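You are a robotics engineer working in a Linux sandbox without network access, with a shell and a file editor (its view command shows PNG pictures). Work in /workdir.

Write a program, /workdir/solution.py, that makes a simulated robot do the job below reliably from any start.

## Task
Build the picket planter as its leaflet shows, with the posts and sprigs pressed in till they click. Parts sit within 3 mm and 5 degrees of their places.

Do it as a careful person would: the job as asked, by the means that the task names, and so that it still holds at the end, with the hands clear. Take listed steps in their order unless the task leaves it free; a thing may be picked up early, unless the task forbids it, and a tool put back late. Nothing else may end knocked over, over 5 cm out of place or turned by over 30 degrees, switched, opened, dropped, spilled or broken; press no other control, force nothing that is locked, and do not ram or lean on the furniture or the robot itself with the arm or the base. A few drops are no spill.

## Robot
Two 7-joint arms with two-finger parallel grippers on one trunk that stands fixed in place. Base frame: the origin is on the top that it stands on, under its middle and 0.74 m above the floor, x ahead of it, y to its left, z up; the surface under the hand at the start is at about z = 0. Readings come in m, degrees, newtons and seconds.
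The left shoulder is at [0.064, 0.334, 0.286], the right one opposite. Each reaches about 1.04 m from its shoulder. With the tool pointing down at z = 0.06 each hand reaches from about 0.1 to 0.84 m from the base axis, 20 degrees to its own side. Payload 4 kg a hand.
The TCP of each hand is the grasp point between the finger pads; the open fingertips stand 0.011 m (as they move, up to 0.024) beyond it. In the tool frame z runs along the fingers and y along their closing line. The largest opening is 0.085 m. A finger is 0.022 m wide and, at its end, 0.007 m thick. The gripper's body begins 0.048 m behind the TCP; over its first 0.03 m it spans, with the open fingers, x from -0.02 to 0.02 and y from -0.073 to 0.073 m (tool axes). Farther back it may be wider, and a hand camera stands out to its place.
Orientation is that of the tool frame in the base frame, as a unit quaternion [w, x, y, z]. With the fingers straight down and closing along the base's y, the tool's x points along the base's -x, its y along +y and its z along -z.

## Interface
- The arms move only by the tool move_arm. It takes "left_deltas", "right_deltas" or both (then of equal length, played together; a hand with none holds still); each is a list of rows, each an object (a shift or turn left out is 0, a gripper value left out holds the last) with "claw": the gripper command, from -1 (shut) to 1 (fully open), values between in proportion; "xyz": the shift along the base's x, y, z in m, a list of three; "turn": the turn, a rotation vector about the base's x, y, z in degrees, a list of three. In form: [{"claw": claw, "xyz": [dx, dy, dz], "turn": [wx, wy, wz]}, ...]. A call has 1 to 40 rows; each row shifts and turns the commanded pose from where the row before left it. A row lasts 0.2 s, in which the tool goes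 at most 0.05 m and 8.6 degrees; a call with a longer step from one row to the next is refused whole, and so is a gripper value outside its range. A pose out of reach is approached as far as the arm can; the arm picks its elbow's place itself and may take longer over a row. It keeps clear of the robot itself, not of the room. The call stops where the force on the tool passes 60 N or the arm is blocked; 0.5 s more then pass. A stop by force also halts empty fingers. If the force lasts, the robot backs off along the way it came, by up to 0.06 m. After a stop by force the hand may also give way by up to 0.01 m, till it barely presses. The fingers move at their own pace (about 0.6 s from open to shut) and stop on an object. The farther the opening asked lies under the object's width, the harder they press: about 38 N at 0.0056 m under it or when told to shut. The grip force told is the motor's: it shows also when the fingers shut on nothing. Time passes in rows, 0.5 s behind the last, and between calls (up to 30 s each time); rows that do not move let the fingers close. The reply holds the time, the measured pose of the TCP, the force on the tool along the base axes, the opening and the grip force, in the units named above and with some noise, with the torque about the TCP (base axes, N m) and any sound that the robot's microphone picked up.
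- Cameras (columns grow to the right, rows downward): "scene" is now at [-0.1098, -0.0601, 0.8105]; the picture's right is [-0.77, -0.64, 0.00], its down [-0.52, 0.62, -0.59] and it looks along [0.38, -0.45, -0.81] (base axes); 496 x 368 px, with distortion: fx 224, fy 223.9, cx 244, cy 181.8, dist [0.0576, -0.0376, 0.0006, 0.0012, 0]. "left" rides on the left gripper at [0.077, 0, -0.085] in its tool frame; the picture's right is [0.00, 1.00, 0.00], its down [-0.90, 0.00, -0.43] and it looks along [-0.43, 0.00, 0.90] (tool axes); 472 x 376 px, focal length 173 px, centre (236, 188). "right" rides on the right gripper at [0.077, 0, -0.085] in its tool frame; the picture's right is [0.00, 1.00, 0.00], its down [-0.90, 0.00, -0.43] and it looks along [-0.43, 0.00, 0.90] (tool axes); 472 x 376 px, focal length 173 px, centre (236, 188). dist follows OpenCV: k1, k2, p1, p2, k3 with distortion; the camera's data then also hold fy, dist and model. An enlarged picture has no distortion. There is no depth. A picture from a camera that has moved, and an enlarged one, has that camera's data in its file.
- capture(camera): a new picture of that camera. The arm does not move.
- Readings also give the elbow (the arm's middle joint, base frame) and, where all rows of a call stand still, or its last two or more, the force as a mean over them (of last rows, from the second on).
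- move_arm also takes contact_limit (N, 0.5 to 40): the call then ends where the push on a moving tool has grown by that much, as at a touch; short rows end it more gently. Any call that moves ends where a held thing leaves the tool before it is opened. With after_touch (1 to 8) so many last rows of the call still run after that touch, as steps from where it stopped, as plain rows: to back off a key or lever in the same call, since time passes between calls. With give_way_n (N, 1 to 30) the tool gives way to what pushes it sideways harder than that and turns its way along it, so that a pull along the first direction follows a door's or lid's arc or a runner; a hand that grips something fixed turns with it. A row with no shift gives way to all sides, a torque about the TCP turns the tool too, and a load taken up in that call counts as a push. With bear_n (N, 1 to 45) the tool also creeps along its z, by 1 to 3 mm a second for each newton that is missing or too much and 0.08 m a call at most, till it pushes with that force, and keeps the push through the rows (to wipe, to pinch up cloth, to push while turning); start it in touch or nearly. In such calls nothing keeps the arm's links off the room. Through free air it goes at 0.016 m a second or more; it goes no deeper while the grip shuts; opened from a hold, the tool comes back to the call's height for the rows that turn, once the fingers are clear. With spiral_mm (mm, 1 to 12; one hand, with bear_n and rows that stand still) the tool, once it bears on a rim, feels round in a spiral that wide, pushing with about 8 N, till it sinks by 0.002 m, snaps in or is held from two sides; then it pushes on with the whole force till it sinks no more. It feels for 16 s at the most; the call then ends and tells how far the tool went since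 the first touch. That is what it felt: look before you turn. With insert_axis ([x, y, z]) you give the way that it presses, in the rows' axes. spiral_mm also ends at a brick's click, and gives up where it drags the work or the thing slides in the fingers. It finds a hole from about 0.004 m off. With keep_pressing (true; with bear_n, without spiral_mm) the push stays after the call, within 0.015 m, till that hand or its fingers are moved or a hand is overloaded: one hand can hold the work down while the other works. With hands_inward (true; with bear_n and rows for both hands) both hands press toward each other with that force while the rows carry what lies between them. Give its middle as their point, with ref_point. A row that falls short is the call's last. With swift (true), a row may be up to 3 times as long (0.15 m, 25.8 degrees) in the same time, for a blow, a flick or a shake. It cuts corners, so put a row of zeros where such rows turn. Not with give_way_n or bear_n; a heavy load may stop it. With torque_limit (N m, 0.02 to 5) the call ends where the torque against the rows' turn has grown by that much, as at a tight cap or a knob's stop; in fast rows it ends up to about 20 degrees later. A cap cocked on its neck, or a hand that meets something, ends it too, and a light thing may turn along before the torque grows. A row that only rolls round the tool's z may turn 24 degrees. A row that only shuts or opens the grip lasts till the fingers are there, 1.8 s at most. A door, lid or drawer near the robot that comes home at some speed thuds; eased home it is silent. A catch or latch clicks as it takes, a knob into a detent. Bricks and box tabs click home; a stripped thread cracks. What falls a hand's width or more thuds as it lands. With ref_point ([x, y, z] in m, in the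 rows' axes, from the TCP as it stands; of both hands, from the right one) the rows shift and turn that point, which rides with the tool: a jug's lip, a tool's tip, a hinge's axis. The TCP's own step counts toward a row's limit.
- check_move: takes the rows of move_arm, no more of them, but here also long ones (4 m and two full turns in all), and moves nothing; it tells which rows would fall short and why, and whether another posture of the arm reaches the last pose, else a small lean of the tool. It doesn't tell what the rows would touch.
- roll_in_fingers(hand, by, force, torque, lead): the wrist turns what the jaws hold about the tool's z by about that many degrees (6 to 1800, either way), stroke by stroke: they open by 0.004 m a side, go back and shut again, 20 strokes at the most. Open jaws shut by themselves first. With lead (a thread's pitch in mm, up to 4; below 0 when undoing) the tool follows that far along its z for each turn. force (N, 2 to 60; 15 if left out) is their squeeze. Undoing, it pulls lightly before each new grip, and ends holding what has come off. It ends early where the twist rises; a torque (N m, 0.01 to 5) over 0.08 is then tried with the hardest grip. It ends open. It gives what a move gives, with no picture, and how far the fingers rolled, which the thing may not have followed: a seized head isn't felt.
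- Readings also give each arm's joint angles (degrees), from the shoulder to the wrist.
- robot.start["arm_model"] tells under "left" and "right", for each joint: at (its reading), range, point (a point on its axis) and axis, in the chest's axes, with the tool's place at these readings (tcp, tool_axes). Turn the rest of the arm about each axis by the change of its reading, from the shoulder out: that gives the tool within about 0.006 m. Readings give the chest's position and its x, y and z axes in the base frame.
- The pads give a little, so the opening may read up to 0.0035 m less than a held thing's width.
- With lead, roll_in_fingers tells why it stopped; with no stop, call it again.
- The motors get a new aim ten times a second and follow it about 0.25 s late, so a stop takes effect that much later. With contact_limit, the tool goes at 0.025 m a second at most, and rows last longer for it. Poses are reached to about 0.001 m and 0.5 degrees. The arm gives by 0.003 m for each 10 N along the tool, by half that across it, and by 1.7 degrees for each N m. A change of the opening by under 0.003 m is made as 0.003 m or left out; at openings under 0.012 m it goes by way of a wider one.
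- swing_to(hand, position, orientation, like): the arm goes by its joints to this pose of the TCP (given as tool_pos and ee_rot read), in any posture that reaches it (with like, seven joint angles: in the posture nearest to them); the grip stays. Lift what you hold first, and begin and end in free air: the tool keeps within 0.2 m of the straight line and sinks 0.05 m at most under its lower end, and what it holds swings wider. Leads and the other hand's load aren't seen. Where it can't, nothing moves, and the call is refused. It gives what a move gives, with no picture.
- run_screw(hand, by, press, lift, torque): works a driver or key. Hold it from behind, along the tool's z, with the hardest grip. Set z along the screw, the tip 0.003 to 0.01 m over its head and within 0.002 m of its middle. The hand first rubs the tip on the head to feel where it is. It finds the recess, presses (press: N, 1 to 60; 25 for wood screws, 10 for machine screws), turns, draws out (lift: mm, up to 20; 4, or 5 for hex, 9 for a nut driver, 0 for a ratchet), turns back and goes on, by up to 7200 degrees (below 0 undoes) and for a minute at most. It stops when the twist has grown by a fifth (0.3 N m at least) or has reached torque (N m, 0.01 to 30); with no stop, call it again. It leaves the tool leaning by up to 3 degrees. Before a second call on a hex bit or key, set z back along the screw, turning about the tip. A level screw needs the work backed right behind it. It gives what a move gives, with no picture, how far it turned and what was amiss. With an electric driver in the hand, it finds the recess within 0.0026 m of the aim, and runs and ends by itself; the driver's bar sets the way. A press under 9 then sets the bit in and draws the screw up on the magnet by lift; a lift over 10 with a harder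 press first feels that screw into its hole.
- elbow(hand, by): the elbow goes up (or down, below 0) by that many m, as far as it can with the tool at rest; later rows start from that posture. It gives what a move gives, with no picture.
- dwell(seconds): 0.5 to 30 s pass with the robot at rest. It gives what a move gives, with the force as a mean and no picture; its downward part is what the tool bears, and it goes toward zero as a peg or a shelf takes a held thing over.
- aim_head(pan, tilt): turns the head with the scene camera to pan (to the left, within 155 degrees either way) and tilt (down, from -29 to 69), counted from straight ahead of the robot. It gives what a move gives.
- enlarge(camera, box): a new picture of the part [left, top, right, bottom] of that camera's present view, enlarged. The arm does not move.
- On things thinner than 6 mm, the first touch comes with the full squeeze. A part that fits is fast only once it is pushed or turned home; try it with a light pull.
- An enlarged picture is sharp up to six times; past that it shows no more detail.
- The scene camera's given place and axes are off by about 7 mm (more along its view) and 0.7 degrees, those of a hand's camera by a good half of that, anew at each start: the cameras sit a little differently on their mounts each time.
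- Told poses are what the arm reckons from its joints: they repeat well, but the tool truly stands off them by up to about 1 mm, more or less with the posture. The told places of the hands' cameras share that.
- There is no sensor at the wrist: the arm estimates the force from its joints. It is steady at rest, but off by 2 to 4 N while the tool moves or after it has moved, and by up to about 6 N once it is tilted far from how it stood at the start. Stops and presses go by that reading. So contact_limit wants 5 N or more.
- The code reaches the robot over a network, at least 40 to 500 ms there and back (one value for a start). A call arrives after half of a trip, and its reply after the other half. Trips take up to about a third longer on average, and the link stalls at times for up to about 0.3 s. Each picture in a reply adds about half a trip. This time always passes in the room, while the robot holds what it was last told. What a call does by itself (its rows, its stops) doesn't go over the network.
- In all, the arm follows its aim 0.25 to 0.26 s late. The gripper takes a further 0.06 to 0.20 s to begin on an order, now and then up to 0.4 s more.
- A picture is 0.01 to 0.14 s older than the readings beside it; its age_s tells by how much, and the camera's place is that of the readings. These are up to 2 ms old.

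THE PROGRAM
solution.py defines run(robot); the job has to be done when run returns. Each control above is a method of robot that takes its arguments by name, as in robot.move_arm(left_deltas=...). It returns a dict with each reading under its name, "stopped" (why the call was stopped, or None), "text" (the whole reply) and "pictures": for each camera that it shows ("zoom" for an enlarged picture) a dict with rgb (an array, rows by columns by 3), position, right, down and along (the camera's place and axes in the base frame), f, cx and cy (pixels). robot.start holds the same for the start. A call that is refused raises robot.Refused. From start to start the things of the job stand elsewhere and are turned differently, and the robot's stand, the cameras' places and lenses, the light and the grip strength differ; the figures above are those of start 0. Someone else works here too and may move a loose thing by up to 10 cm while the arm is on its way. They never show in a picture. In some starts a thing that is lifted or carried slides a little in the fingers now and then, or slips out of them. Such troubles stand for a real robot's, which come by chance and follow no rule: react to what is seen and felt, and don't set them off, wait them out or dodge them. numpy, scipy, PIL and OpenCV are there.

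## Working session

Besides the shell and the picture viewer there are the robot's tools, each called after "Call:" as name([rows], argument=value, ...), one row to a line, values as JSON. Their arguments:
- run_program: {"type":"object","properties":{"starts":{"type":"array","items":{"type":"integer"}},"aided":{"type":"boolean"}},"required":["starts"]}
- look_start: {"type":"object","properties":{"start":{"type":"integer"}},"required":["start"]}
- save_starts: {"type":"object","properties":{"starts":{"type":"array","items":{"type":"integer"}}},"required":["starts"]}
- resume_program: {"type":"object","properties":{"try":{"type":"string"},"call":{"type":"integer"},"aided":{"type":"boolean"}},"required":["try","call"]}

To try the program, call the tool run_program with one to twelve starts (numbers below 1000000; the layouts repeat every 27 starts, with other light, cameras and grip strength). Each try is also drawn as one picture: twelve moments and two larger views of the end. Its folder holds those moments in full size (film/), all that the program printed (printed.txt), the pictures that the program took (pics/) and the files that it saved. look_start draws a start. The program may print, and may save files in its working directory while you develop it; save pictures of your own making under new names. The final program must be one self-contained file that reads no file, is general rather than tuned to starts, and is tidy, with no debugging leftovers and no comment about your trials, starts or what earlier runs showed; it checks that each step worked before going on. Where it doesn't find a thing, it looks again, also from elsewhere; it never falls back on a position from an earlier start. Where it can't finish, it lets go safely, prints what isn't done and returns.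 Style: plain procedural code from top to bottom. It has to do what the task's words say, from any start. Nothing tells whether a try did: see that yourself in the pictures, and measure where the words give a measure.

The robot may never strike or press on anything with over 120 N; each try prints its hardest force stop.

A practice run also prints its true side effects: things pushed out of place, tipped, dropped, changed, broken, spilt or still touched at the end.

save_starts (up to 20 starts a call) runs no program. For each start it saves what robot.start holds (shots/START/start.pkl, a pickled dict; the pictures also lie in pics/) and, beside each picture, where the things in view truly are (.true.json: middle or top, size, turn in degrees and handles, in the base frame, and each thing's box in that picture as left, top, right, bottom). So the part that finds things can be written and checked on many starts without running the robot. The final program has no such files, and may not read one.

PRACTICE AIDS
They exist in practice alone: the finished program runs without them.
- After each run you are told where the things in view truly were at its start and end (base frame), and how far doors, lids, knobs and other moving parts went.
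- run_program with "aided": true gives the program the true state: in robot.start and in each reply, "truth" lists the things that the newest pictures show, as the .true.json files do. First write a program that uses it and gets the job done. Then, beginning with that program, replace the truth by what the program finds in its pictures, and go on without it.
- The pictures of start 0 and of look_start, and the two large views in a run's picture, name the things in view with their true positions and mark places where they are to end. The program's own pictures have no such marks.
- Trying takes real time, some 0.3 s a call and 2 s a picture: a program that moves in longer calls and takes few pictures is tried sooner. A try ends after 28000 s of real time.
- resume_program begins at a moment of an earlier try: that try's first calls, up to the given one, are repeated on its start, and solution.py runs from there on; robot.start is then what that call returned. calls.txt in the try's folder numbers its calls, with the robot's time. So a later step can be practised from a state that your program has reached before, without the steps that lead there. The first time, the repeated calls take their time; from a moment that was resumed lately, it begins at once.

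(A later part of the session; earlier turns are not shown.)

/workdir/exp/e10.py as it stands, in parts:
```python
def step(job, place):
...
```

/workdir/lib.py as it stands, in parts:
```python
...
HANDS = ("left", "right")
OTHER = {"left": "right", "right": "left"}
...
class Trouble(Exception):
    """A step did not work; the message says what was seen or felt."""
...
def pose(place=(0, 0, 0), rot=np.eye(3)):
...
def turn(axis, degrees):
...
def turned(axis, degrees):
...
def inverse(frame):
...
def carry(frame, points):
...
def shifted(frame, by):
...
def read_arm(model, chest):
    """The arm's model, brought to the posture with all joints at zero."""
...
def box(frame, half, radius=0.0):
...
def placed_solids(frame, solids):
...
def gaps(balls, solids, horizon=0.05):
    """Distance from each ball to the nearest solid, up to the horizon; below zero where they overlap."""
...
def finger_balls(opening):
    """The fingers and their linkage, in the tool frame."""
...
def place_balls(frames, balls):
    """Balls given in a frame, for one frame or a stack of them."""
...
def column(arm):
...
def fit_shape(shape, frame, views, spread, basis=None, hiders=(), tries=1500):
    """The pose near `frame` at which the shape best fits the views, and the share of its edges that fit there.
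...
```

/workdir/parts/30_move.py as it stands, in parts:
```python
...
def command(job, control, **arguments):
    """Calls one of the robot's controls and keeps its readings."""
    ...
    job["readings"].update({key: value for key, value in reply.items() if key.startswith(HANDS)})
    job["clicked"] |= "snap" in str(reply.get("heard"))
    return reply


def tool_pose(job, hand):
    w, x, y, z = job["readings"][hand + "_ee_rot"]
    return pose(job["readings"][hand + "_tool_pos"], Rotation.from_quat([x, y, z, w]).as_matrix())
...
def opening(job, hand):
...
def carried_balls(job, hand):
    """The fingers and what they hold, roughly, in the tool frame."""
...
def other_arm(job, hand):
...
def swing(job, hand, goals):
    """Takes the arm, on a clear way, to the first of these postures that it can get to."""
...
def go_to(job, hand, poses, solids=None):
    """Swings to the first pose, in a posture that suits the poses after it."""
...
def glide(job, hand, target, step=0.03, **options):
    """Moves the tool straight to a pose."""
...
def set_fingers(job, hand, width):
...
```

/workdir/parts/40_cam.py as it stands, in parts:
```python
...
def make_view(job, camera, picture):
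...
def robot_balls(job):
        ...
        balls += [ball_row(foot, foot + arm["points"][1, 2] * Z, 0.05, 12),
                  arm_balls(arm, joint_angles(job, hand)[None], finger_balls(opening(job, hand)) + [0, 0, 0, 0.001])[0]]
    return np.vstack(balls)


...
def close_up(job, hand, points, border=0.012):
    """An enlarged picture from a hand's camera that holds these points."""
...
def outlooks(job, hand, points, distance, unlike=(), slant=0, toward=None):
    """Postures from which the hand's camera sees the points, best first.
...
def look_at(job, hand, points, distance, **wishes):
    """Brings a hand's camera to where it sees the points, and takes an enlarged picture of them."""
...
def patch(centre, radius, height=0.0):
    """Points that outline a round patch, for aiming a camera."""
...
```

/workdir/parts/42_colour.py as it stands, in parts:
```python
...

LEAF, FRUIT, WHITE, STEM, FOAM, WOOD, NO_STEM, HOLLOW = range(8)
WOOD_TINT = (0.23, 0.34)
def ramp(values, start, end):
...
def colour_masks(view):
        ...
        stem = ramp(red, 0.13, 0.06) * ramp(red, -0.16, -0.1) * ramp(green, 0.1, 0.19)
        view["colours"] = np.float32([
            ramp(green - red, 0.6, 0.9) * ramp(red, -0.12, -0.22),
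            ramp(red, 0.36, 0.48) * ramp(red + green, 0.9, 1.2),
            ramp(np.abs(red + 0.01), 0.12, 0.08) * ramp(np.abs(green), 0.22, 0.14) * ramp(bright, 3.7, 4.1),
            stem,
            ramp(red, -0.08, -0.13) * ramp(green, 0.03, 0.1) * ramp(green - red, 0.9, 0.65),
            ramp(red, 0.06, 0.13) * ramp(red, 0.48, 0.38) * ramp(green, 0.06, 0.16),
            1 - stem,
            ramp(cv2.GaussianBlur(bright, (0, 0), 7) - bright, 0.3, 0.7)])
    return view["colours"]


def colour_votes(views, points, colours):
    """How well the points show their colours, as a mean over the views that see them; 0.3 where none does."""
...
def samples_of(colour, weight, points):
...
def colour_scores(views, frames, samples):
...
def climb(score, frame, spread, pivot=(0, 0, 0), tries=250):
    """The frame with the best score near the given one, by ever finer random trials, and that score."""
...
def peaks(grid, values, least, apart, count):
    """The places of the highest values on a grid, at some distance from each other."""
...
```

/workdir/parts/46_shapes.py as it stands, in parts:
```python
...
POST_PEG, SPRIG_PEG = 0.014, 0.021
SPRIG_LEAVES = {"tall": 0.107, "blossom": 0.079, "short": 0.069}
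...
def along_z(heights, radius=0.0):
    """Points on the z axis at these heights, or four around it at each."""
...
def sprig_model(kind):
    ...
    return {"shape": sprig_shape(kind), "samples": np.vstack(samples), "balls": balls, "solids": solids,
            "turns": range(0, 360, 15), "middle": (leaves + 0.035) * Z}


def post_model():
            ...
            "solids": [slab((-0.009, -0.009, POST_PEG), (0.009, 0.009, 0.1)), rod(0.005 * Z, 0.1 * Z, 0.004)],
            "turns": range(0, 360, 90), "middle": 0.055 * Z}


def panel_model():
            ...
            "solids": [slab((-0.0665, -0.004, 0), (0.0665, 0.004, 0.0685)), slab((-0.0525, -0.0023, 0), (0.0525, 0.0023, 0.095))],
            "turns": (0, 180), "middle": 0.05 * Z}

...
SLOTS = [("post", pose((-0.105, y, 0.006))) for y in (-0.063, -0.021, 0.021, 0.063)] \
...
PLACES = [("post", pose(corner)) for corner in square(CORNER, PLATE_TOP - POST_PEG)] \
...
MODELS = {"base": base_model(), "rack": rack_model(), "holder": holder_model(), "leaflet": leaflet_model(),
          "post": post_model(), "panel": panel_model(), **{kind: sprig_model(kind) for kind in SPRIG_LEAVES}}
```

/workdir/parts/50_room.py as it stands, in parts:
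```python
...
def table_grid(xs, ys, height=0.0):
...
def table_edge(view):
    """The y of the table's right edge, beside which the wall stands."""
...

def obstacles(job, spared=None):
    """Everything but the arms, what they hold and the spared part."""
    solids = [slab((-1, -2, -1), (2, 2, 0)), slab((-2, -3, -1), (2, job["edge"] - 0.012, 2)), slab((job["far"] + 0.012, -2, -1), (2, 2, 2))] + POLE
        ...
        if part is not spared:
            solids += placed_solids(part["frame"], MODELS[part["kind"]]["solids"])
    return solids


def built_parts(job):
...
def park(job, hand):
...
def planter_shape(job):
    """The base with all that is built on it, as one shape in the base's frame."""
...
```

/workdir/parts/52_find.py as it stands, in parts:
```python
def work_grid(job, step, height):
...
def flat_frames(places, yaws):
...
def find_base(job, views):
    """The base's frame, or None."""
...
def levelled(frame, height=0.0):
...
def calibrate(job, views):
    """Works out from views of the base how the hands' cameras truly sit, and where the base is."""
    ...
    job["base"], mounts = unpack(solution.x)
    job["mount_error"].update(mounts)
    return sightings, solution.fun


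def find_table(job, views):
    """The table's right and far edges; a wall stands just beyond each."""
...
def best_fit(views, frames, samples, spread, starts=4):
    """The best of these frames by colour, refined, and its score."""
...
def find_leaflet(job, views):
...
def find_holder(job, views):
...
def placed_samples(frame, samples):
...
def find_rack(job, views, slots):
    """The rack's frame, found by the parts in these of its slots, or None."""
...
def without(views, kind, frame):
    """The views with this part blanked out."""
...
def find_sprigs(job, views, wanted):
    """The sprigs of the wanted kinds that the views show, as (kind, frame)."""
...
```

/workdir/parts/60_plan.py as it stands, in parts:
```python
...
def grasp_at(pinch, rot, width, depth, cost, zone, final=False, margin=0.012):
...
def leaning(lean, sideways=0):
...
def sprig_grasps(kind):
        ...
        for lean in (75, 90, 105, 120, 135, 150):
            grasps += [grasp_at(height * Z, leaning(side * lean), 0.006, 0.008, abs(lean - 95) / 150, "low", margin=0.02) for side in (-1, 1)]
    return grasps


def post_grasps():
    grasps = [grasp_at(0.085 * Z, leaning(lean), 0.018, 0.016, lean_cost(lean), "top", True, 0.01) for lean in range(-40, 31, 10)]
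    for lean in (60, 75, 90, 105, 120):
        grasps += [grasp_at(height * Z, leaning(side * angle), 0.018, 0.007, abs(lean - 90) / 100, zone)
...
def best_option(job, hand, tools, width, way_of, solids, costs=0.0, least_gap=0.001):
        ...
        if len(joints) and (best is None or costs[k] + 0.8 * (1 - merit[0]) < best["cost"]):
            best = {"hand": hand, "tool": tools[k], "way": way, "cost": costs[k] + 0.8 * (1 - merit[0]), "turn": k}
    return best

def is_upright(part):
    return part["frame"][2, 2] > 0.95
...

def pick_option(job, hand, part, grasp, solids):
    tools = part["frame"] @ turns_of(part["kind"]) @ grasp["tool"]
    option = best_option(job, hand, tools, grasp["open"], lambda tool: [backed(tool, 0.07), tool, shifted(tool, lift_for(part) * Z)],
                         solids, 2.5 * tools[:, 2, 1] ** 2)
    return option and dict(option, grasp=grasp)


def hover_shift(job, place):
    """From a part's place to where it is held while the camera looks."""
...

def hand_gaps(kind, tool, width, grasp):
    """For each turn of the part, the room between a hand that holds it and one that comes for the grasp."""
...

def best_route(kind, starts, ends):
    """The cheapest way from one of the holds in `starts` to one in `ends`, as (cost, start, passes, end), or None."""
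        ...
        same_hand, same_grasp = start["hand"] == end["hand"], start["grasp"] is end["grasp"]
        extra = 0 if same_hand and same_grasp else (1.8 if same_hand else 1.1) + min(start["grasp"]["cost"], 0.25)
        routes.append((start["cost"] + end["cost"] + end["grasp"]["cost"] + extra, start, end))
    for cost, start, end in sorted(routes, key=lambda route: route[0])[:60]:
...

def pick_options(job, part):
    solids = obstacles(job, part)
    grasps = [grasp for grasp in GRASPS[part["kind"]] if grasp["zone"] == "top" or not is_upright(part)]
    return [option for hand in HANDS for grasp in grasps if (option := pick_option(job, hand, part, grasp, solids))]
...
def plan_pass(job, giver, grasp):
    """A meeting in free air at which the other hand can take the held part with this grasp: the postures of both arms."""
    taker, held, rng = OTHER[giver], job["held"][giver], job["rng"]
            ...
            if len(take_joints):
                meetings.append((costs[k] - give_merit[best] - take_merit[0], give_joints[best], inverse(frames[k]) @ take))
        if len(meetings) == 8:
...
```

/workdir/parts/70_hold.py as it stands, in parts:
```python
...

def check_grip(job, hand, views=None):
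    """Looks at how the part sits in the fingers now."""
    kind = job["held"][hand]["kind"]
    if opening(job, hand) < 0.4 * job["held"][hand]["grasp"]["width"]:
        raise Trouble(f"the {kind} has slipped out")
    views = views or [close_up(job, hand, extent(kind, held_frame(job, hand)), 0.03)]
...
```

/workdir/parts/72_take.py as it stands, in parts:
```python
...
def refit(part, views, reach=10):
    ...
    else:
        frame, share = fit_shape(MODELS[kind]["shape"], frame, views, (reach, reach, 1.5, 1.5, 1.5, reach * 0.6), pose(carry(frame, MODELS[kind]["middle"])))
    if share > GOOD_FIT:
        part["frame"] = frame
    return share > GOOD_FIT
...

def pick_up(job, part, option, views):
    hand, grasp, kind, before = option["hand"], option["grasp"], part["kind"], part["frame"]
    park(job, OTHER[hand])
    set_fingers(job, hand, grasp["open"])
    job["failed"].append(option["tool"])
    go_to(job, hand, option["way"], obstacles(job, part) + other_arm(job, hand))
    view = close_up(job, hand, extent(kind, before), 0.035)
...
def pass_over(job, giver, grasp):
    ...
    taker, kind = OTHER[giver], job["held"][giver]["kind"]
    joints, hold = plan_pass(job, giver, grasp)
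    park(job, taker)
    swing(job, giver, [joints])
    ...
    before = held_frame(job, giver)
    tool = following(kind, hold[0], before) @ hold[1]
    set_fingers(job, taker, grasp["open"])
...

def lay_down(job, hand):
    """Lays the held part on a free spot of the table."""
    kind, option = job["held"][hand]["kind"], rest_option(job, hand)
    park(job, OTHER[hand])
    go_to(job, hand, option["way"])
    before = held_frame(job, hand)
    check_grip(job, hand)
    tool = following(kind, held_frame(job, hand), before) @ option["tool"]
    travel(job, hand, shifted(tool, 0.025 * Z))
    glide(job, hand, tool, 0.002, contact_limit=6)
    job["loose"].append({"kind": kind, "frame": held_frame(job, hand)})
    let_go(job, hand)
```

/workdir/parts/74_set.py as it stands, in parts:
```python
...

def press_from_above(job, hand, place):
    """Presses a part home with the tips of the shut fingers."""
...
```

View /workdir/v/a.png

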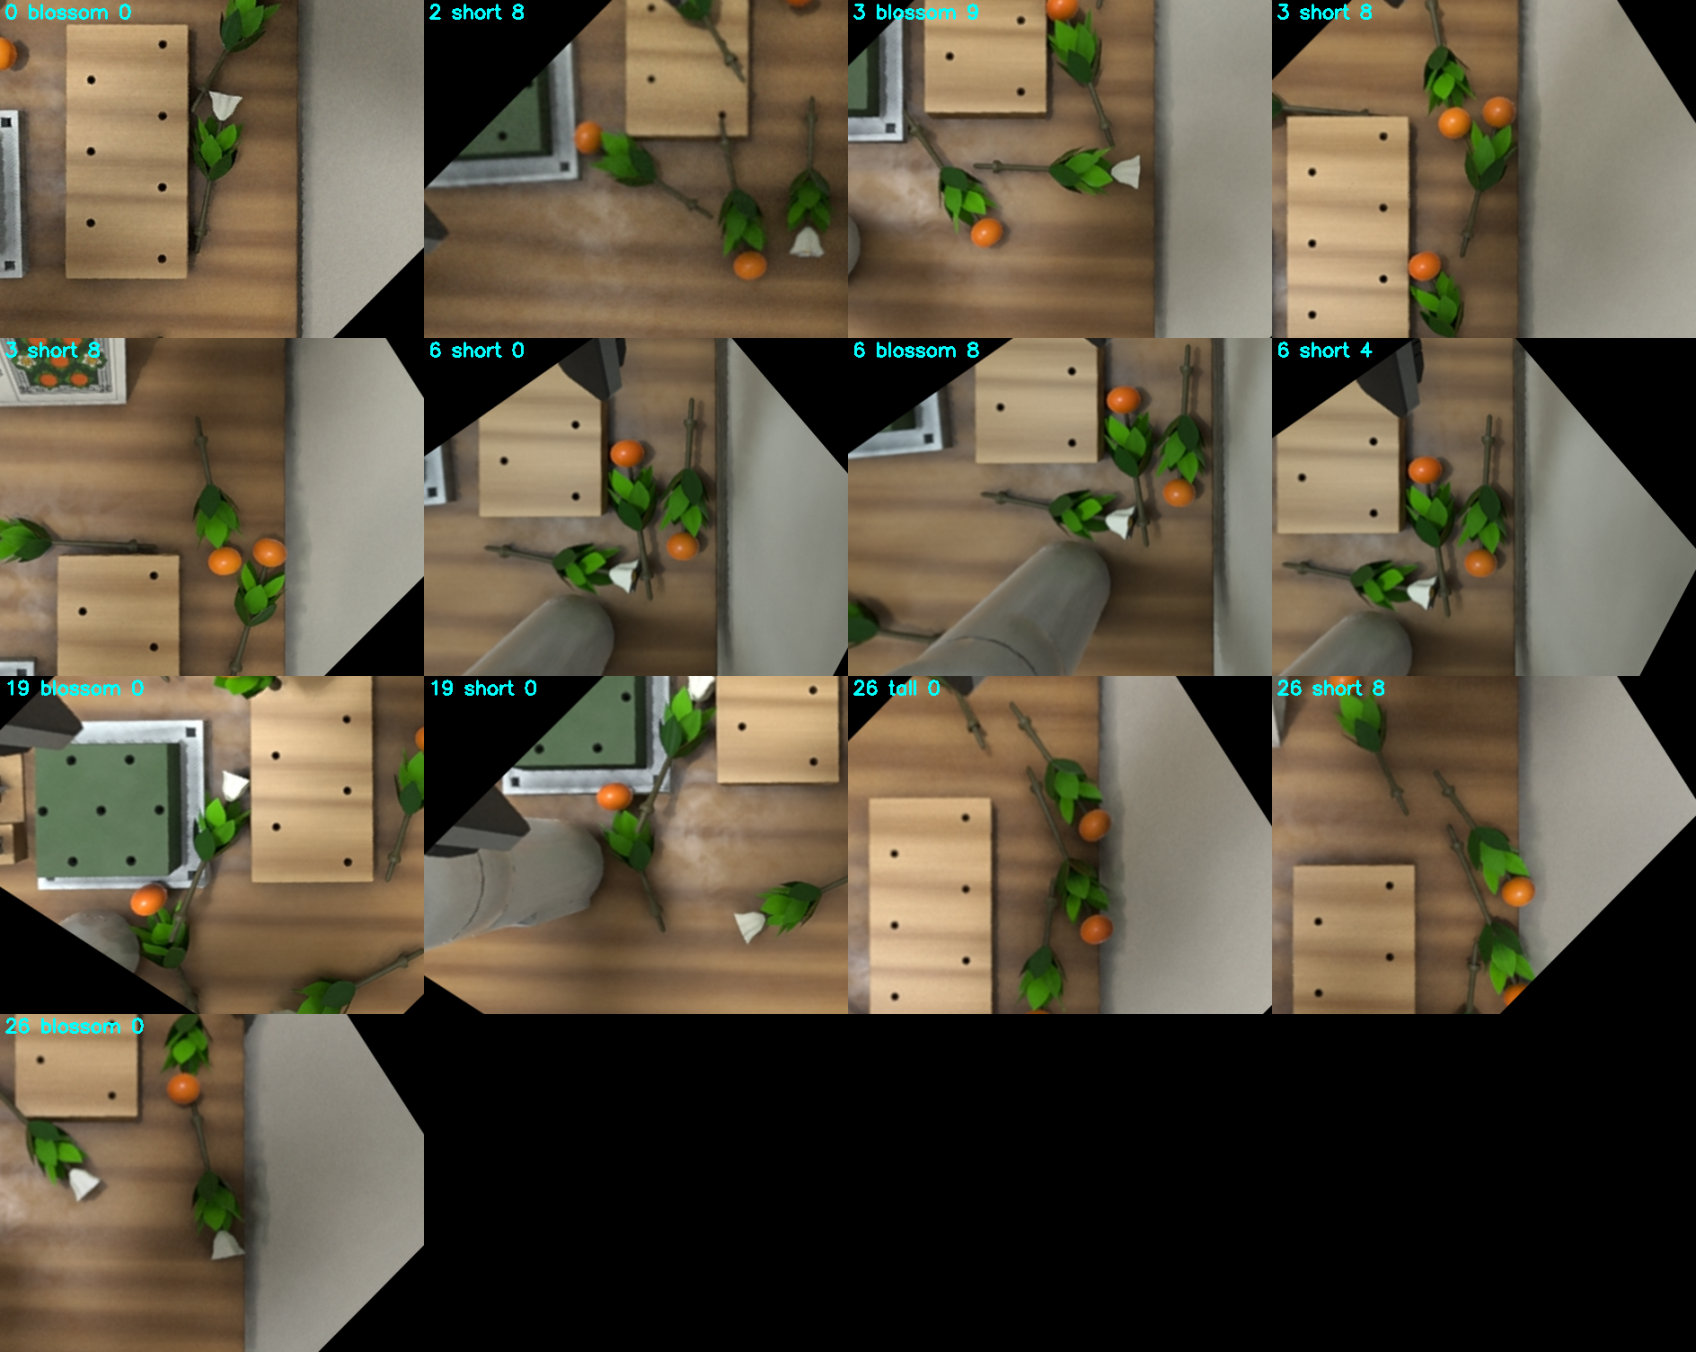

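```bash
cd /workdir && python3 - <<'EOF'
import re
def sub(path, old, new, count=1):
    s = open(path).read()
    assert s.count(old) >= 1, (path, old)
    open(path, 'w').write(s.replace(old, new, count))

# ---- planner
P='parts/60_plan.py'
sub(P, '''            grasps += [grasp_at(height * Z, leaning(side * lean), 0.006, 0.008, abs(lean - 95) / 150, "low", margin=0.02) for side in (-1, 1)]
    return grasps
''', '''            grasps += [grasp_at(height * Z, leaning(side * lean), 0.006, 0.008, abs(lean - 95) / 150, "low", margin=0.02) for side in (-1, 1)]
    for lean in (-135, -120, -105, -90, -75, 75, 90, 105, 120, 135):
        grasps += [grasp_at(height * Z, leaning(lean), 0.006, 0.0055, 0.6 + (height < SPRIG_PEG) / 2, "low", margin=0.008)
                   for height in (0.009, 0.044, SPRIG_LEAVES[kind] - 0.014)]
    grasps += [grasp_at(head * Z, leaning(side * lean), width, 0.005, 0.6, "top", margin=0.008) for lean in range(45, 121, 15) for side in (-1, 1)]
    return grasps
''')
sub(P, '''def pick_option(job, hand, part, grasp, solids):
    tools = part["frame"] @ turns_of(part["kind"]) @ grasp["tool"]
    option = best_option(job, hand, tools, grasp["open"], lambda tool: [backed(tool, 0.07), tool, shifted(tool, lift_for(part) * Z)],
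                         solids, 2.5 * tools[:, 2, 1] ** 2)
    return option and dict(option, grasp=grasp)
''', '''def pick_option(job, hand, part, grasp, solids):
    tools = part["frame"] @ turns_of(part["kind"]) @ grasp["tool"]
    costs = 2.5 * tools[:, 2, 1] ** 2
    for tried in job["failed"]:
        costs += 1.5 * np.exp(-(np.linalg.norm(tools[:, :3, 3] - tried[:3, 3], axis=1) / 0.02) ** 2)
    option = best_option(job, hand, tools, grasp["open"], lambda tool: [backed(tool, 0.07), tool, shifted(tool, lift_for(part) * Z)], solids, costs)
    return option and dict(option, grasp=grasp)
''')
sub(P, '''def hand_gaps(kind''', '''def press_option(job, place):
    """How the tips of shut fingers can press on the top of a part."""
    kind, frame = PLACES[place]
    pinch = MODELS[kind]["top"] * Z + 0.0035 * Y
    leans = np.array([0, -15, -30])
    tools = np.concatenate([job["base"] @ frame @ turned(Z, spin) @ [grasp_at(pinch, leaning(lean), 0, 0, 0, "top")["tool"] for lean in leans]
                            for spin in range(0, 360, 30)])
    solids = obstacles(dict(job, built=[other for other in job["built"] if other != place]))
    options = [best_option(job, hand, tools, 0, lambda tool: [shifted(tool, 0.05 * Z), shifted(tool, -0.004 * Z)], solids, np.tile(lean_cost(leans), 12))
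               for hand in HANDS]
    return cheapest(options)


def rest_option(job, hand):
    """How the held part can be laid, as flat as may be, on a free spot of the table."""
    held, rng, solids = job["held"][hand], job["rng"], obstacles(job)
    model, count = MODELS[held["kind"]], 1500
    frames = np.tile(np.eye(4), (count, 1, 1))
    angles = np.column_stack([rng.uniform(0, 360, count), rng.choice([87, 87, 87, 60, 30, 0], count), rng.choice(range(0, 360, 15), count)])
    frames[:, :3, :3] = Rotation.from_euler("ZYZ", angles, degrees=True).as_matrix()
    frames[:, :3, 3] = rng.uniform((0.1, job["edge"] + 0.05, 0), (job["far"] - 0.08, job["border"], 0), (count, 3)) - frames[:, :3, :3] @ model["middle"]
    balls = place_balls(frames, model["balls"])
    frames[:, 2, 3] -= (balls[..., 2] - balls[..., 3]).min(1)
    room = gaps(place_balls(frames, model["balls"]), solids[1:] + [keep_out(job)] + column(job["arms"]["right"]) + column(job["arms"]["left"])).min(1)
    frames, room = frames[room > 0.012], room[room > 0.012]
    tools = frames @ inverse(held["grip"])
    costs = 3 * np.abs(frames[:, 2, 2]) + 2 * (1 - room / 0.05) ** 2 + 0.5 * (1 + tools[:, 2, 2]) + 2.5 * tools[:, 2, 1] ** 2
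    return best_option(job, hand, tools, held["grasp"]["open"], lambda tool: [shifted(tool, 0.09 * Z), tool, backed(tool, 0.07)], solids, costs)


def hand_gaps(kind''')
sub(P, '''(1.8 if same_hand else 1.1) + min(start["grasp"]["cost"], 0.25)
''', '''(1.8 if same_hand else 1.1) + pick_cost(start["grasp"])
''')
sub(P, '''def best_route(kind''', '''def pick_cost(grasp):
    return 0.2 if grasp["final"] else grasp["cost"]


def best_route(kind''')
sub(P, '''def pick_options(job, part):
    solids = obstacles(job, part)
''', '''def pick_options(job, part, give):
    solids = obstacles(job, part, give)
''')
sub(P, '''    """A meeting in free air at which the other hand can take the held part with this grasp: the postures of both arms."""''',
 '''    """A meeting in free air at which the other hand can take the held part with this grasp.

    Gives the posture of the giving arm, the part's frame and the pose of the taking tool."""''')
sub(P, "give_joints[best], inverse(frames[k]) @ take))", "give_joints[best], frames[k], take))")
sub(P, '''def is_upright(part):''', '''def cheapest(options):
    return min(filter(None, options), key=lambda option: option["cost"], default=None)


def is_upright(part):''')
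sub(P, ', "turn": k}', '}')
s=open(P).read()
s+='''

# ---------------------------------------------------------------- choosing what to pick up

def part_gap(part, solids, lift=0.0):
    return gaps(place_balls(shifted(part["frame"], lift * Z), MODELS[part["kind"]]["balls"]), solids, 0.1).min()


def part_solids(part):
    return placed_solids(part["frame"], MODELS[part["kind"]]["solids"])


def is_covered(job, part):
    """Whether another loose part lies on this one."""
    solids = [solid for other in job["loose"] if other is not part and not is_upright(other) for solid in part_solids(other)]
    return min(part_gap(part, solids, lift) for lift in (0.015, 0.03, 0.045)) < min(part_gap(part, solids), 0) - 0.004


def in_the_way(job):
    """The loose parts that lie where others are to go."""
    solids = [solid for place, (kind, frame) in enumerate(PLACES) if place not in job["built"]
              for solid in part_solids({"kind": kind, "frame": job["base"] @ frame})]
    return [part for part in job["loose"] if part_gap(part, solids) < 0.004]


def neighbours(job, parts):
    solids = [solid for part in parts for solid in part_solids(part)]
    return [other for other in job["loose"] if not is_upright(other) and all(other is not part for part in parts) and part_gap(other, solids) < 0.025]


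def best_pick(job, part, ends, gives):
    """The best way to pick a part up, with its way into the planter in mind if `ends` are given.

    Where there is no other way, the fingers may brush lying sprigs aside, by one of the `gives` (m)."""
    for level, give in enumerate(gives):
        starts = pick_options(job, part, give)
        route = best_route(part["kind"], starts, ends) if ends else None
        pick = dict(route[1], cost=route[0]) if route else cheapest([dict(start, cost=start["cost"] + pick_cost(start["grasp"]) + 3) for start in starts])
        if pick:
            return dict(pick, part=part, ends=ends, give=give, cost=pick["cost"] + level)
    return None


def choose_pick(job, place):
    """What to pick up next: a part that is in the way, one for this place, or one that hems those in."""
    kind = PLACES[place][0]
    blocking, wanted = in_the_way(job), [part for part in job["loose"] if part["kind"] == kind]
    ends = place_options(job, place)
    for gives in ((0, 0.004), (0.004, 0.03)):
        for parts in (blocking, neighbours(job, blocking), wanted, neighbours(job, wanted)):
            pick = cheapest(best_pick(job, part, ends if part["kind"] == kind else [], gives)
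                            for part in parts if gives[0] or not is_covered(job, part))
            if pick:
                return pick
    raise Trouble(f"no {kind} can be reached" if wanted else f"no {kind} was found")
'''
open(P,'w').write(s)

R='parts/50_room.py'
sub(R, '''def obstacles(job, spared=None):
    """Everything but the arms, what they hold and the spared part."""''', '''def obstacles(job, spared=None, give=0.0):
    """The table, then everything else but the arms, what they hold and the spared part. Lying sprigs count as thinner by `give`."""''')
sub(R, '''            solids += placed_solids(part["frame"], MODELS[part["kind"]]["solids"])
    return solids
''', '''            soft = give * (part["kind"] in SPRIG_LEAVES and not is_upright(part))
            solids += [(frame, half, radius - soft) for frame, half, radius in part_solids(part)]
    return solids


def keep_out(job):
    """The room that the finished planter takes."""
    return box(job["base"], (0.095, 0.095, 0.25))
''')

S='parts/46_shapes.py'
sub(S, '''"turns": range(0, 360, 15), "middle": (leaves + 0.035) * Z}''', '''"turns": range(0, 360, 15), "middle": (leaves + 0.035) * Z, "top": head + (0.01 if kind == "blossom" else 0.014)}''')
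sub(S, '''"turns": range(0, 360, 90), "middle": 0.055 * Z}''', '''"turns": range(0, 360, 90), "middle": 0.055 * Z, "top": 0.1042,
            "lying": np.vstack([samples_of(WHITE, 1, along_z(np.linspace(0.006, 0.094, 12))),
                                samples_of(NO_WHITE, 0.7, [(x, 0, z) for x in (-0.018, 0.018) for z in (0.02, 0.05, 0.08)]
                                           + [(0, 0, -0.008), (0, 0, 0.11), (-0.011, 0, 0.004), (0.011, 0, 0.004)])])}''')
sub(S, '''"turns": (0, 180), "middle": 0.05 * Z}''', '''"turns": (0, 180), "middle": 0.05 * Z, "top": 0.098,
            "lying": np.vstack([samples_of(WHITE, 1, spots + [(x, 0, 0.012) for x in np.linspace(-0.06, 0.06, 7)]),
                                samples_of(NO_WHITE, 0.7, [(x, 0, z) for x in (-0.061, -0.02, 0.02, 0.061) for z in (0.036, 0.078, 0.092)]
                                           + [(x, 0, -0.007) for x in (-0.04, 0, 0.04)])])}''')
C='parts/42_colour.py'
sub(C, "LEAF, FRUIT, WHITE, STEM, FOAM, WOOD, NO_STEM, HOLLOW = range(8)", "LEAF, FRUIT, WHITE, STEM, FOAM, WOOD, NO_STEM, NO_WHITE, HOLLOW = range(9)")
sub(C, '''        view["colours"] = np.float32([''', '''        white = ramp(np.abs(red + 0.01), 0.12, 0.08) * ramp(np.abs(green), 0.22, 0.14) * ramp(bright, 3.7, 4.1)
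        view["colours"] = np.float32([''')
sub(C, '''            ramp(np.abs(red + 0.01), 0.12, 0.08) * ramp(np.abs(green), 0.22, 0.14) * ramp(bright, 3.7, 4.1),
            stem,''', '''            white,
            stem,''')
sub(C, '''            1 - stem,
''', '''            1 - stem,
            1 - white,
''')
sub('parts/40_cam.py', '''finger_balls(opening(job, hand)) + [0, 0, 0, 0.001])[0]]
    return np.vstack(balls)''', '''finger_balls(opening(job, hand)) + [0, 0, 0, 0.001])[0]]
    return np.vstack(balls)''')

F='parts/52_find.py'
sub(F, '''    job["mount_error"].update(mounts)
    return sightings, solution.fun
''', '''    job["mount_error"].update(mounts)
    return all(any(view["camera"] == hand for view, _ in sightings) for hand in HANDS)
''')
s=open(F).read()
s+='''

def lying_white_part(job, views, kind, known):
    """The frame of a post or panel that lies somewhere apart from the known solids, or None."""
    model = MODELS[kind]

    def score(frames):
        balls = place_balls(frames, model["balls"][::3] * [1, 1, 1, 0.5])
        return colour_scores(views, frames, model["lying"]) + 20 * np.minimum(gaps(balls, known, 0.001).min(-1), 0)

    grid = np.stack([work_grid(job, 0.005, height) for height in (0.007, 0.025, 0.045, 0.065)], 2)
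    white = ndimage.uniform_filter(colour_votes(views, grid, WHITE), (3, 3, 1)) - grid[..., 2]
    places, white = grid[white > 0.55], white[white > 0.55]
    apart = gaps(np.column_stack([places, 0 * white]), known) > 0
    ways = [turn(Z, a) @ turn(X, 90 + tilt) @ turn(Z, roll) for a in range(0, 360, 12) for tilt in (-50, -25, 0, 25) for roll in (-30, 0, 30)]
    guesses = []
    for place in peaks(places[apart], white[apart], 0.55, 0.035, 16):
        frames = np.array([pose(place, way) @ pose(shift * Z - model["middle"]) for way in ways for shift in (-0.025, 0, 0.025)])
        guesses.append(climb(score, frames[score(frames).argmax()], (22, 8, 15, 12, 15, 15), model["middle"], 150))
    fits = []
    for frame, _ in sorted(guesses, key=lambda guess: -guess[1])[:3]:
        frame, _ = climb(score, frame, (8, 8, 8, 8, 8, 15), model["middle"])
        spread = (4, 4, 5, 5, 3, 10 if kind == "panel" else 45)
        frame, share = fit_shape(model["shape"], frame, views, spread, frame @ pose(model["middle"]))
        fits.append((share + score(frame), frame))
    worth, frame = max(fits, key=lambda fit: fit[0], default=(0, None))
    return frame if worth > 1.0 else None
'''
open(F,'w').write(s)
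EOF
cat > parts/54_survey.py <<'EOF'


# ---------------------------------------------------------------- taking stock

OVERVIEW = [(0.45, 0.54), (0.47, 0.18), (0.28, 0.12), (0.08, 0.14), (0.1, 0.5), (0.28, 0.4)]


def new_job(robot):
    start = robot.start
    job = {"robot": robot, "readings": {key: value for key, value in start.items() if key.startswith(HANDS)},
           "arms": {hand: read_arm(start["arm_model"][hand], np.array(start["chest position"])) for hand in HANDS},
           "mount_error": {camera: np.eye(4) for camera in (*HANDS, "scene")}, "held": dict.fromkeys(HANDS), "rng": np.random.default_rng(0),
           "far": 0.685, "base": None, "rack": None, "holder": None, "leaflet": None, "loose": [], "built": [], "failed": [], "clicked": False}
    job["aim"] = {hand: tool_pose(job, hand) for hand in HANDS}
    job["edge"] = table_edge(make_view(job, "scene", start["pictures"]["scene"])) + 0.02
    return job


def overview(job, slant=0):
    """Pictures from above, by the right hand's camera, that together cover the work area."""
    park(job, "left")
    views = []
    for x, y in OVERVIEW:
        centre = (x, job["edge"] + y - 0.02, 0.02)
        swing(job, "right", [joints for _, joints in outlooks(job, "right", patch(centre, 0.17), 0.42, slant=slant)[:5]])
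        views.append(close_up(job, "right", patch(centre, 0.23)))
    return views


def base_views(job):
    views = []
    for hand in ("right", "left"):
        park(job, OTHER[hand])
        for _ in range(3):
            own = [view for view in views if view["camera"] == hand]
            views.append(look_at(job, hand, patch(carry(job["base"], 0.04 * Z), 0.105), 0.33, unlike=own, slant=15))
    return views


def first_survey(job):
    views = overview(job)
    job["base"] = find_base(job, views)
    calibrate(job, base_views(job))
    for view in views:
        view["frame"] = view["told"] @ job["mount_error"][view["camera"]]
    job["edge"], job["far"] = find_table(job, views)
    job["leaflet"] = find_leaflet(job, views)
    job["holder"] = find_holder(job, views)
    job["rack"] = find_rack(job, views, SLOTS)
    job["border"] = job["rack"][1, 3] + 0.105
    job["loose"] = [{"kind": kind, "frame": job["rack"] @ slot, "slot": slot} for kind, slot in SLOTS]
    job["loose"] += [{"kind": kind, "frame": frame} for kind, frame in find_sprigs(job, views, [kind for kind, _ in PLACES[8:]])]


def missing_kinds(job):
    """The kinds of the parts that are neither built in, nor held, nor at a known place."""
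    kinds = [kind for place, (kind, _) in enumerate(PLACES) if place not in job["built"]]
    for part in job["loose"] + [held for held in job["held"].values() if held]:
        kinds.remove(part["kind"])
    return kinds


def find_planter_again(job, views):
    """Finds the planter where it was, or else near that place."""
    shape = planter_shape(job)
    near = sorted(views, key=lambda view: np.linalg.norm(view["frame"][:2, 3] - job["base"][:2, 3]))[:4]
    samples = np.vstack([MODELS["base"]["samples"]] + [placed_samples(PLACES[place][1], MODELS[PLACES[place][0]]["samples"]) * [1, 1, 1, 1, 0.3]
                                                       for place in job["built"]])
    steps = table_grid(np.arange(-0.13, 0.131, 0.01), np.arange(-0.13, 0.131, 0.01)).reshape(-1, 3)
    guess, _ = best_fit(views, job["base"] @ flat_frames(steps, range(-42, 43, 6)), samples, (8, 8, 0, 0, 0, 5), 2)
    frame, share = max((fit_shape(shape, start, near, (8, 8, 2, 0, 0, 4)) for start in (job["base"], guess)), key=lambda fit: fit[1])
    if share < 0.25:
        raise Trouble("the planter was not found")
    job["base"] = levelled(frame)


def take_stock(job, views):
    """Finds everything anew."""
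    find_planter_again(job, views)
    holder = find_holder(job, views)
    job["holder"] = job["holder"] if holder is None else holder
    job["loose"] = [part for part in job["loose"] if "slot" in part]
    if job["loose"]:
        rack = find_rack(job, views, [(part["kind"], part["slot"]) for part in job["loose"]])
        job["rack"] = job["rack"] if rack is None else rack
    for part in job["loose"]:
        part["frame"] = job["rack"] @ part["slot"]
    for part in built_parts(job) + job["loose"]:
        views = without(views, part["kind"], part["frame"])
    for kind, frame in find_sprigs(job, views, [kind for kind in missing_kinds(job) if kind in SPRIG_LEAVES]):
        job["loose"].append({"kind": kind, "frame": frame})
        views = without(views, kind, frame)
    for kind in [kind for kind in missing_kinds(job)[::-1] if kind not in SPRIG_LEAVES]:
        frame = lying_white_part(job, views, kind, obstacles(job))
        if frame is not None:
            job["loose"].append({"kind": kind, "frame": frame})
            views = without(views, kind, frame)


def survey_again(job):
    """Looks over the table again, and once more from other sides if a part is still missing."""
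    views = overview(job)
    take_stock(job, views)
    if missing_kinds(job):
        take_stock(job, views + overview(job, 30))
EOF
python3 - <<'EOF'
def sub(path, old, new, count=1):
    s = open(path).read()
    assert s.count(old) >= 1, (path, old)
    open(path, 'w').write(s.replace(old, new, count))
T='/workdir/parts/72_take.py'
sub(T, '''    else:
        frame, share = fit_shape(MODELS[kind]["shape"], frame, views, (reach, reach, 1.5, 1.5, 1.5, reach * 0.6), pose(carry(frame, MODELS[kind]["middle"])))
''', '''    else:
        tip = 1.5 if "slot" in part else 4
        frame, share = fit_shape(MODELS[kind]["shape"], frame, views, (reach, reach, tip, tip, tip, reach * 0.6), pose(carry(frame, MODELS[kind]["middle"])))
''')
sub(T, '''def pick_up(job, part, option, views):
    hand, grasp, kind, before = option["hand"], option["grasp"], part["kind"], part["frame"]
''', '''def pick_up(job, option):
    part, views = option["part"], []
    if not is_upright(part):
        views = [study(job, option["hand"], part)]
        option = best_pick(job, part, option["ends"], (option["give"], option["give"] + 0.003)) or option
    hand, grasp, kind, before = option["hand"], option["grasp"], part["kind"], option["frame"]
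''')
sub(T, '''obstacles(job, part) + other_arm(job, hand))''', '''obstacles(job, part, option["give"]) + other_arm(job, hand))''')
sub(T, '''    joints, hold = plan_pass(job, giver, grasp)
''', '''    joints, planned, tool = plan_pass(job, giver, grasp)
''')
sub(T, '''following(kind, hold[0], before) @ hold[1]''', '''following(kind, planned, before) @ tool''')
sub('/workdir/parts/60_plan.py', '''dict(pick, part=part, ends=ends''', '''dict(pick, part=part, frame=part["frame"], ends=ends''')
s=open(T).read()
s=s[:s.index('def lay_down')]+'''def lay_down(job, hand):
    """Lays the held part on a free spot of the table."""
    kind, option = job["held"][hand]["kind"], rest_option(job, hand)
    if option is None:
        raise Trouble(f"there is no free spot for the {kind}")
    park(job, OTHER[hand])
    go_to(job, hand, option["way"])
    if not glide(job, hand, shifted(option["tool"], 0.02 * Z), 0.005, contact_limit=7)["stopped"]:
        glide(job, hand, shifted(option["tool"], -0.003 * Z), 0.002, contact_limit=6)
    job["loose"].append({"kind": kind, "frame": held_frame(job, hand)})
    let_go(job, hand)
'''
open(T,'w').write(s)
U='/workdir/parts/74_set.py'
s=open(U).read()
s=s[:s.index('def press_from_above')]+'''def press_from_above(job, place):
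    """Presses a part home with the tips of the shut fingers."""
    option = press_option(job, place)
    if option is None:
        return
    hand = option["hand"]
    park(job, OTHER[hand])
    set_fingers(job, hand, 0)
    go_to(job, hand, option["way"])
    glide(job, hand, option["way"][-1], 0.002, contact_limit=7)
    if PLACES[place][0] != "panel":
        press(job, hand)
    glide(job, hand, option["way"][0], 0.015)


def set_in(job, hand, place):
    kind = PLACES[place][0]
    home = hover(job, hand, place)
    job["clicked"] = False
    lower_in(job, hand, place, home)
    if kind != "panel":
        press(job, hand)
    job["built"].append(place)
    let_go(job, hand, 0.06)
    if kind != "panel" and not job["clicked"]:
        press_from_above(job, place)
        if not job["clicked"]:
            job["built"].remove(place)
            raise Trouble(f"the {kind} did not click")
'''
open(U,'w').write(s)
EOF
cat > parts/80_main.py <<'EOF'


# ---------------------------------------------------------------- the job

def open_places(job):
    """The places still to be filled in the leaflet's present step."""
    left = [place for place in range(len(PLACES)) if place not in job["built"]]
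    return [place for place in left if PLACES[place][0] == PLACES[left[0]][0]]


def next_step(job):
    """Does one thing: picks a part up, passes it to the other hand, sets it in, or lays it out of the way."""
    hand, places = holding_hand(job), open_places(job)
    if hand is None:
        pick_up(job, choose_pick(job, places[0]))
        return
    held = job["held"][hand]
    for place in places if held["kind"] == PLACES[places[0]][0] else []:
        ends = place_options(job, place)
        ends = [end for end in ends if end["hand"] != hand or end["grasp"] is not held["grasp"]]
        if held["grasp"]["final"] and (direct := place_option(job, hand, place, held["grasp"], obstacles(job), held["grip"])):
            ends.append(direct)
        route = best_route(held["kind"], [{"hand": hand, "grasp": held["grasp"], "cost": 0}], ends)
        if route:
            passes = route[2]
            pass_over(job, hand, passes[0]["grasp"]) if passes else set_in(job, hand, place)
            return
    lay_down(job, hand)


def draw_back(job, hand):
    """Gets a hand that is down among the things up into free air."""
    tool = job["aim"][hand] = tool_pose(job, hand)
    solids = obstacles(job) + other_arm(job, hand)
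    if gaps(place_balls(tool, carried_balls(job, hand)), solids).min() < 0.005:
        glide(job, hand, shifted(tool, 0.1 * Z) if job["held"][hand] else backed(tool, 0.06), 0.005, contact_limit=15)


def recover(job):
    """After trouble: sees what the hands hold, and where everything is now."""
    for hand in HANDS:
        if job["held"][hand] and has_lost(job, hand):
            job["held"][hand] = None
        draw_back(job, hand)
    hand = holding_hand(job)
    if hand:
        try:
            check_grip(job, hand)
        except Trouble:
            lay_down(job, hand)
    survey_again(job)


def build(job):
    troubles, steps, shaken = 0, 0, False
    while open_places(job) and troubles < 8 and steps < 30:
        count = len(job["built"])
        try:
            if shaken:
                recover(job)
            shaken = False
            next_step(job)
        except Trouble as trouble:
            print(f"Trouble: {trouble}.")
            troubles, shaken = troubles + 1, True
        troubles, steps = (0, 0) if len(job["built"]) > count else (troubles, steps + 1)


def run(robot):
    job = new_job(robot)
    first_survey(job)
    build(job)
    for hand in HANDS:
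        park(job, hand)
    print("Not done:", [PLACES[place][0] for place in range(len(PLACES)) if place not in job["built"]])
EOF
python3 - <<'EOF'
def sub(path, old, new, count=1):
    s = open(path).read()
    assert s.count(old) >= 1, (path, old)
    open(path, 'w').write(s.replace(old, new, count))
H='/workdir/parts/70_hold.py'
sub(H, '''def check_grip(job''', '''def has_lost(job, hand):
    return opening(job, hand) < 0.4 * job["held"][hand]["grasp"]["width"]


def check_grip(job''')
sub(H, '''    if opening(job, hand) < 0.4 * job["held"][hand]["grasp"]["width"]:
        raise Trouble(f"the {kind} has slipped out")''', '''    if has_lost(job, hand):
        raise Trouble(f"the {kind} has slipped out")''')
M='/workdir/parts/30_move.py'
sub(M, '''    job["clicked"] |= "snap" in str(reply.get("heard"))
''', '''    job["clicked"] |= "snap" in str(reply.get("heard"))
    if "left the tool" in str(reply.get("stopped")) and holding_hand(job):
        job["robot"].dwell(seconds=1.0)
        command(job, "dwell", seconds=0.5)
        raise Trouble("the part has left the fingers")
''')
sub(M, '''        job["robot"].dwell(seconds=1.0)
        command(job, "dwell", seconds=0.5)
''', '''        command(job, "dwell", seconds=1.5)
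''')
EOF
./build.sh && cat > t_seq.py <<'EOF'
from t_plan import *
for s in (sys.argv[1:] or (0,1,2,3,6,7,9,13,19,21,23,26)):
    job=load(s); job['failed']=[]; job['aim']={}; out=[]; t=time.time()
    for n in range(30):
        places=open_places(job)
        if not places: break
        try: pick=choose_pick(job,places[0])
        except Trouble as e: out.append(str(e)); break
        part=pick['part']; job['loose']=[p for p in job['loose'] if p is not part]
        txt='%s %s/%d %.1f%s'%(part['kind'][:2],show(pick),1000*pick['grasp']['open'],pick['cost'],' give%.3f'%pick['give'] if pick['give'] else '')
        if pick['ends']: job['built'].append(places[0])
        else:
            h=pick['hand']; job['held'][h]={'kind':part['kind'],'grasp':pick['grasp'],'grip':inverse(pick['tool'])@part['frame']}
            r=rest_option(job,h)
            if r is None: out.append(txt+' NOREST'); break
            F=r['tool']@job['held'][h]['grip']; job['held'][h]=None; job['loose'].append({'kind':part['kind'],'frame':F}); txt+=' ASIDE%s %.1f'%(carry(F,MODELS[part['kind']]['middle']).round(2),r['cost'])
        out.append(txt)
    print(s,' | '.join(out),'t %.0f'%(time.time()-t),flush=True)
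EOF
export OMP_NUM_THREADS=1 OPENBLAS_NUM_THREADS=1; (python3 t_seq.py 0 1 2 3 6 7 > v/p1.txt 2>&1 &) ; python3 t_seq.py 9 13 19 21 23 26 > v/p2.txt 2>&1; sleep 20; cat v/p1.txt v/p2.txt
```

```text
{'post': 28, 'panel': 41, 'tall': 95, 'blossom': 95, 'short': 83}
0 po Rt-10/27 0.3 | po Lt-10/27 0.3 | po Lt-30/27 1.3 | po Rt-30/27 0.7 | pa Rt-30/20 2.6 | pa Rt-10/20 0.9 | pa Lt-10/20 0.7 | pa Lt-10/20 0.4 | ta Ll-75/26 1.7 | bl Lt-24/43 1.0 | bl Rt105/37 4.0 give0.004 | sh Ll105/26 2.6 | sh Ll105/26 2.2 | sh Rt-96/45 2.2 | sh Rl-90/26 2.2 t 50
1 po Rt-30/27 1.0 | po Lt-20/27 0.6 | po Rt-30/27 1.5 | po Rt-30/27 1.1 | pa Rt-20/20 0.8 | pa Rt-10/20 0.8 | pa Rt-20/20 1.8 | pa Rt30/20 2.2 | ta Rt-24/45 1.3 | bl Rt0/43 0.2 | bl Rt108/43 2.2 | sh Rt-36/45 1.7 | sh Rt-48/45 1.4 | sh Ll135/26 1.7 | sh Rt-120/45 2.4 t 49
2 po Rt-20/27 0.5 | po Rt-20/27 0.6 | po Rt-30/27 0.9 | po Rt-20/27 0.7 | pa Rt-10/20 0.6 | pa Rt0/20 0.5 | pa Rt0/20 0.6 | pa Rt-20/20 1.1 | ta Rt-48/45 1.3 | bl Rt-24/43 1.2 | bl Rt-84/43 2.1 | sh Rt-48/45 1.4 | sh Rt-48/45 1.7 | sh Rt-120/45 2.5 | sh Rl105/26 2.6 t 60
3 po Rt-10/27 0.3 | po Lt-10/27 0.3 | po Lt-20/27 0.3 | po Rt-30/27 0.9 | pa Lt-10/20 1.3 | pa Rt-10/20 0.6 | pa Rt0/20 0.5 | pa Lt0/20 0.3 | ta Rt-48/45 1.8 | bl Rl75/26 1.6 | bl Rl-75/26 2.7 | sh Rt-48/45 1.9 | sh Rl90/26 2.5 | sh Rt-36/45 2.0 | sh Rl90/26 2.2 t 49
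6 po Lt-10/27 0.2 | po Rt0/27 0.1 | po Rt0/27 0.1 | po Rt-10/27 0.2 | pa Lt0/20 0.3 | pa Lt0/20 0.1 | pa Rt0/20 0.4 | pa Rt-10/20 0.1 | ta Rl90/26 1.3 | bl Ll75/26 1.4 | bl Ll-105/26 2.2 | sh Ll-105/26 1.7 | sh Rl-90/26 1.3 | sh Rl120/26 2.3 | sh Ll75/14 3.0 t 52
7 po Rt0/27 0.1 | po Rt0/27 0.1 | po Lt-10/27 0.1 | po Lt-10/27 0.2 | pa Lt0/20 0.3 | pa Rt0/20 0.4 | pa Rt0/20 0.3 | pa Lt0/20 0.1 | ta Rl90/26 1.3 | bl Lt-36/43 0.6 | bl Rt-48/43 1.2 | sh Lt-36/45 0.7 | sh Rl-90/26 1.4 | sh Ll-90/26 1.9 | sh Ll75/26 2.5 t 57
{'post': 28, 'panel': 41, 'tall': 95, 'blossom': 95, 'short': 83}
9 po Rt0/27 0.2 | po Rt0/27 0.1 | po Rt-10/27 0.2 | po Lt-10/27 0.2 | pa Lt0/20 0.3 | pa Rt-10/20 0.6 | pa Rt0/20 0.4 | pa Rt0/20 0.1 | ta Rt-48/45 1.1 | bl Rl105/26 1.6 | bl Rl75/26 1.8 | sh Lt-12/45 0.2 | sh Lt-36/45 1.2 | sh Rl-90/26 1.3 | sh Rt-120/45 2.3 t 48
13 ta Ll-90/26 3.1 ASIDE[ 0.42 -0.02  0.02] 1.1 | po Lt-10/27 0.1 | po Rt0/27 0.1 | po Rt-10/27 0.2 | po Lt-10/27 0.2 | pa Lt0/20 0.3 | pa Lt0/20 0.3 | pa Lt0/20 0.3 | pa Rt-10/20 0.2 | ta Rl-90/26 1.3 | bl Ll105/26 1.8 | bl Ll-75/14 2.8 | sh Rl90/26 1.2 | sh Rl75/26 1.5 | sh Rl75/26 1.4 | sh Lt-48/45 1.7 t 52
19 bl Rl75/14 4.0 ASIDE[ 0.58 -0.66  0.02] 1.1 | sh Rl120/14 4.3 ASIDE[ 0.1  -0.16  0.05] 3.5 | po Rt0/27 0.3 | po Lt-10/27 0.3 | po Lt-30/27 1.3 | po Rt-30/27 0.9 | pa Rt-30/20 2.1 | pa Rt-10/20 1.0 | pa Lt-10/20 0.7 | pa Lt-10/20 0.4 | ta Rt-12/45 0.2 | bl Lt-24/43 0.8 | bl Rt120/43 2.5 | sh Rt-24/45 2.1 | sh Ll75/26 2.3 | sh Rt-120/45 2.2 | sh Rl-90/26 2.4 t 53
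21 po Rt-10/27 0.2 | po Lt-10/27 0.2 | po Lt-10/27 0.2 | po Rt-30/27 1.2 | pa Lt-10/20 1.3 | pa Rt-20/20 0.8 | pa Rt-10/20 0.3 | sh Rl-75/26 3.2 ASIDE[ 0.42 -0.27  0.02] 0.8 | pa Rt-10/20 0.3 | ta Rt-84/45 2.2 | bl Rt-24/43 1.0 | bl Rt-96/43 2.2 | sh Rl-90/26 1.5 | sh Rt-120/45 2.8 | sh Rt-36/45 1.7 | sh Rl105/26 2.1 t 56
23 po Rt-20/27 0.7 | po Rt-10/27 0.2 | po Lt-10/27 0.2 | po Lt-20/27 0.5 | pa Lt0/20 0.4 | pa Lt0/20 1.2 | pa Rt-10/20 0.6 | pa Rt0/20 0.3 | ta Rl-90/26 1.5 | bl Rt-12/43 0.2 | bl Rt-24/43 1.3 | sh Rt-12/45 0.2 | sh Rl-90/26 1.5 | sh Rt-24/45 1.5 | sh Rt-96/45 2.3 t 59
26 po Rt-10/27 0.2 | po Lt-10/27 0.2 | po Lt-10/27 0.2 | po Lt-10/27 0.6 | pa Lt0/20 0.5 | pa Rt-10/20 0.5 | pa Rt0/20 0.4 | pa Lt0/20 0.3 | ta Rl-75/14 2.5 | bl Rt96/43 2.5 | bl Rt120/37 3.4 | sh Rt-24/45 1.2 | sh Rt-48/45 1.6 | sh Rt-120/45 2.2 | sh Rl-105/26 1.7 t 47
```

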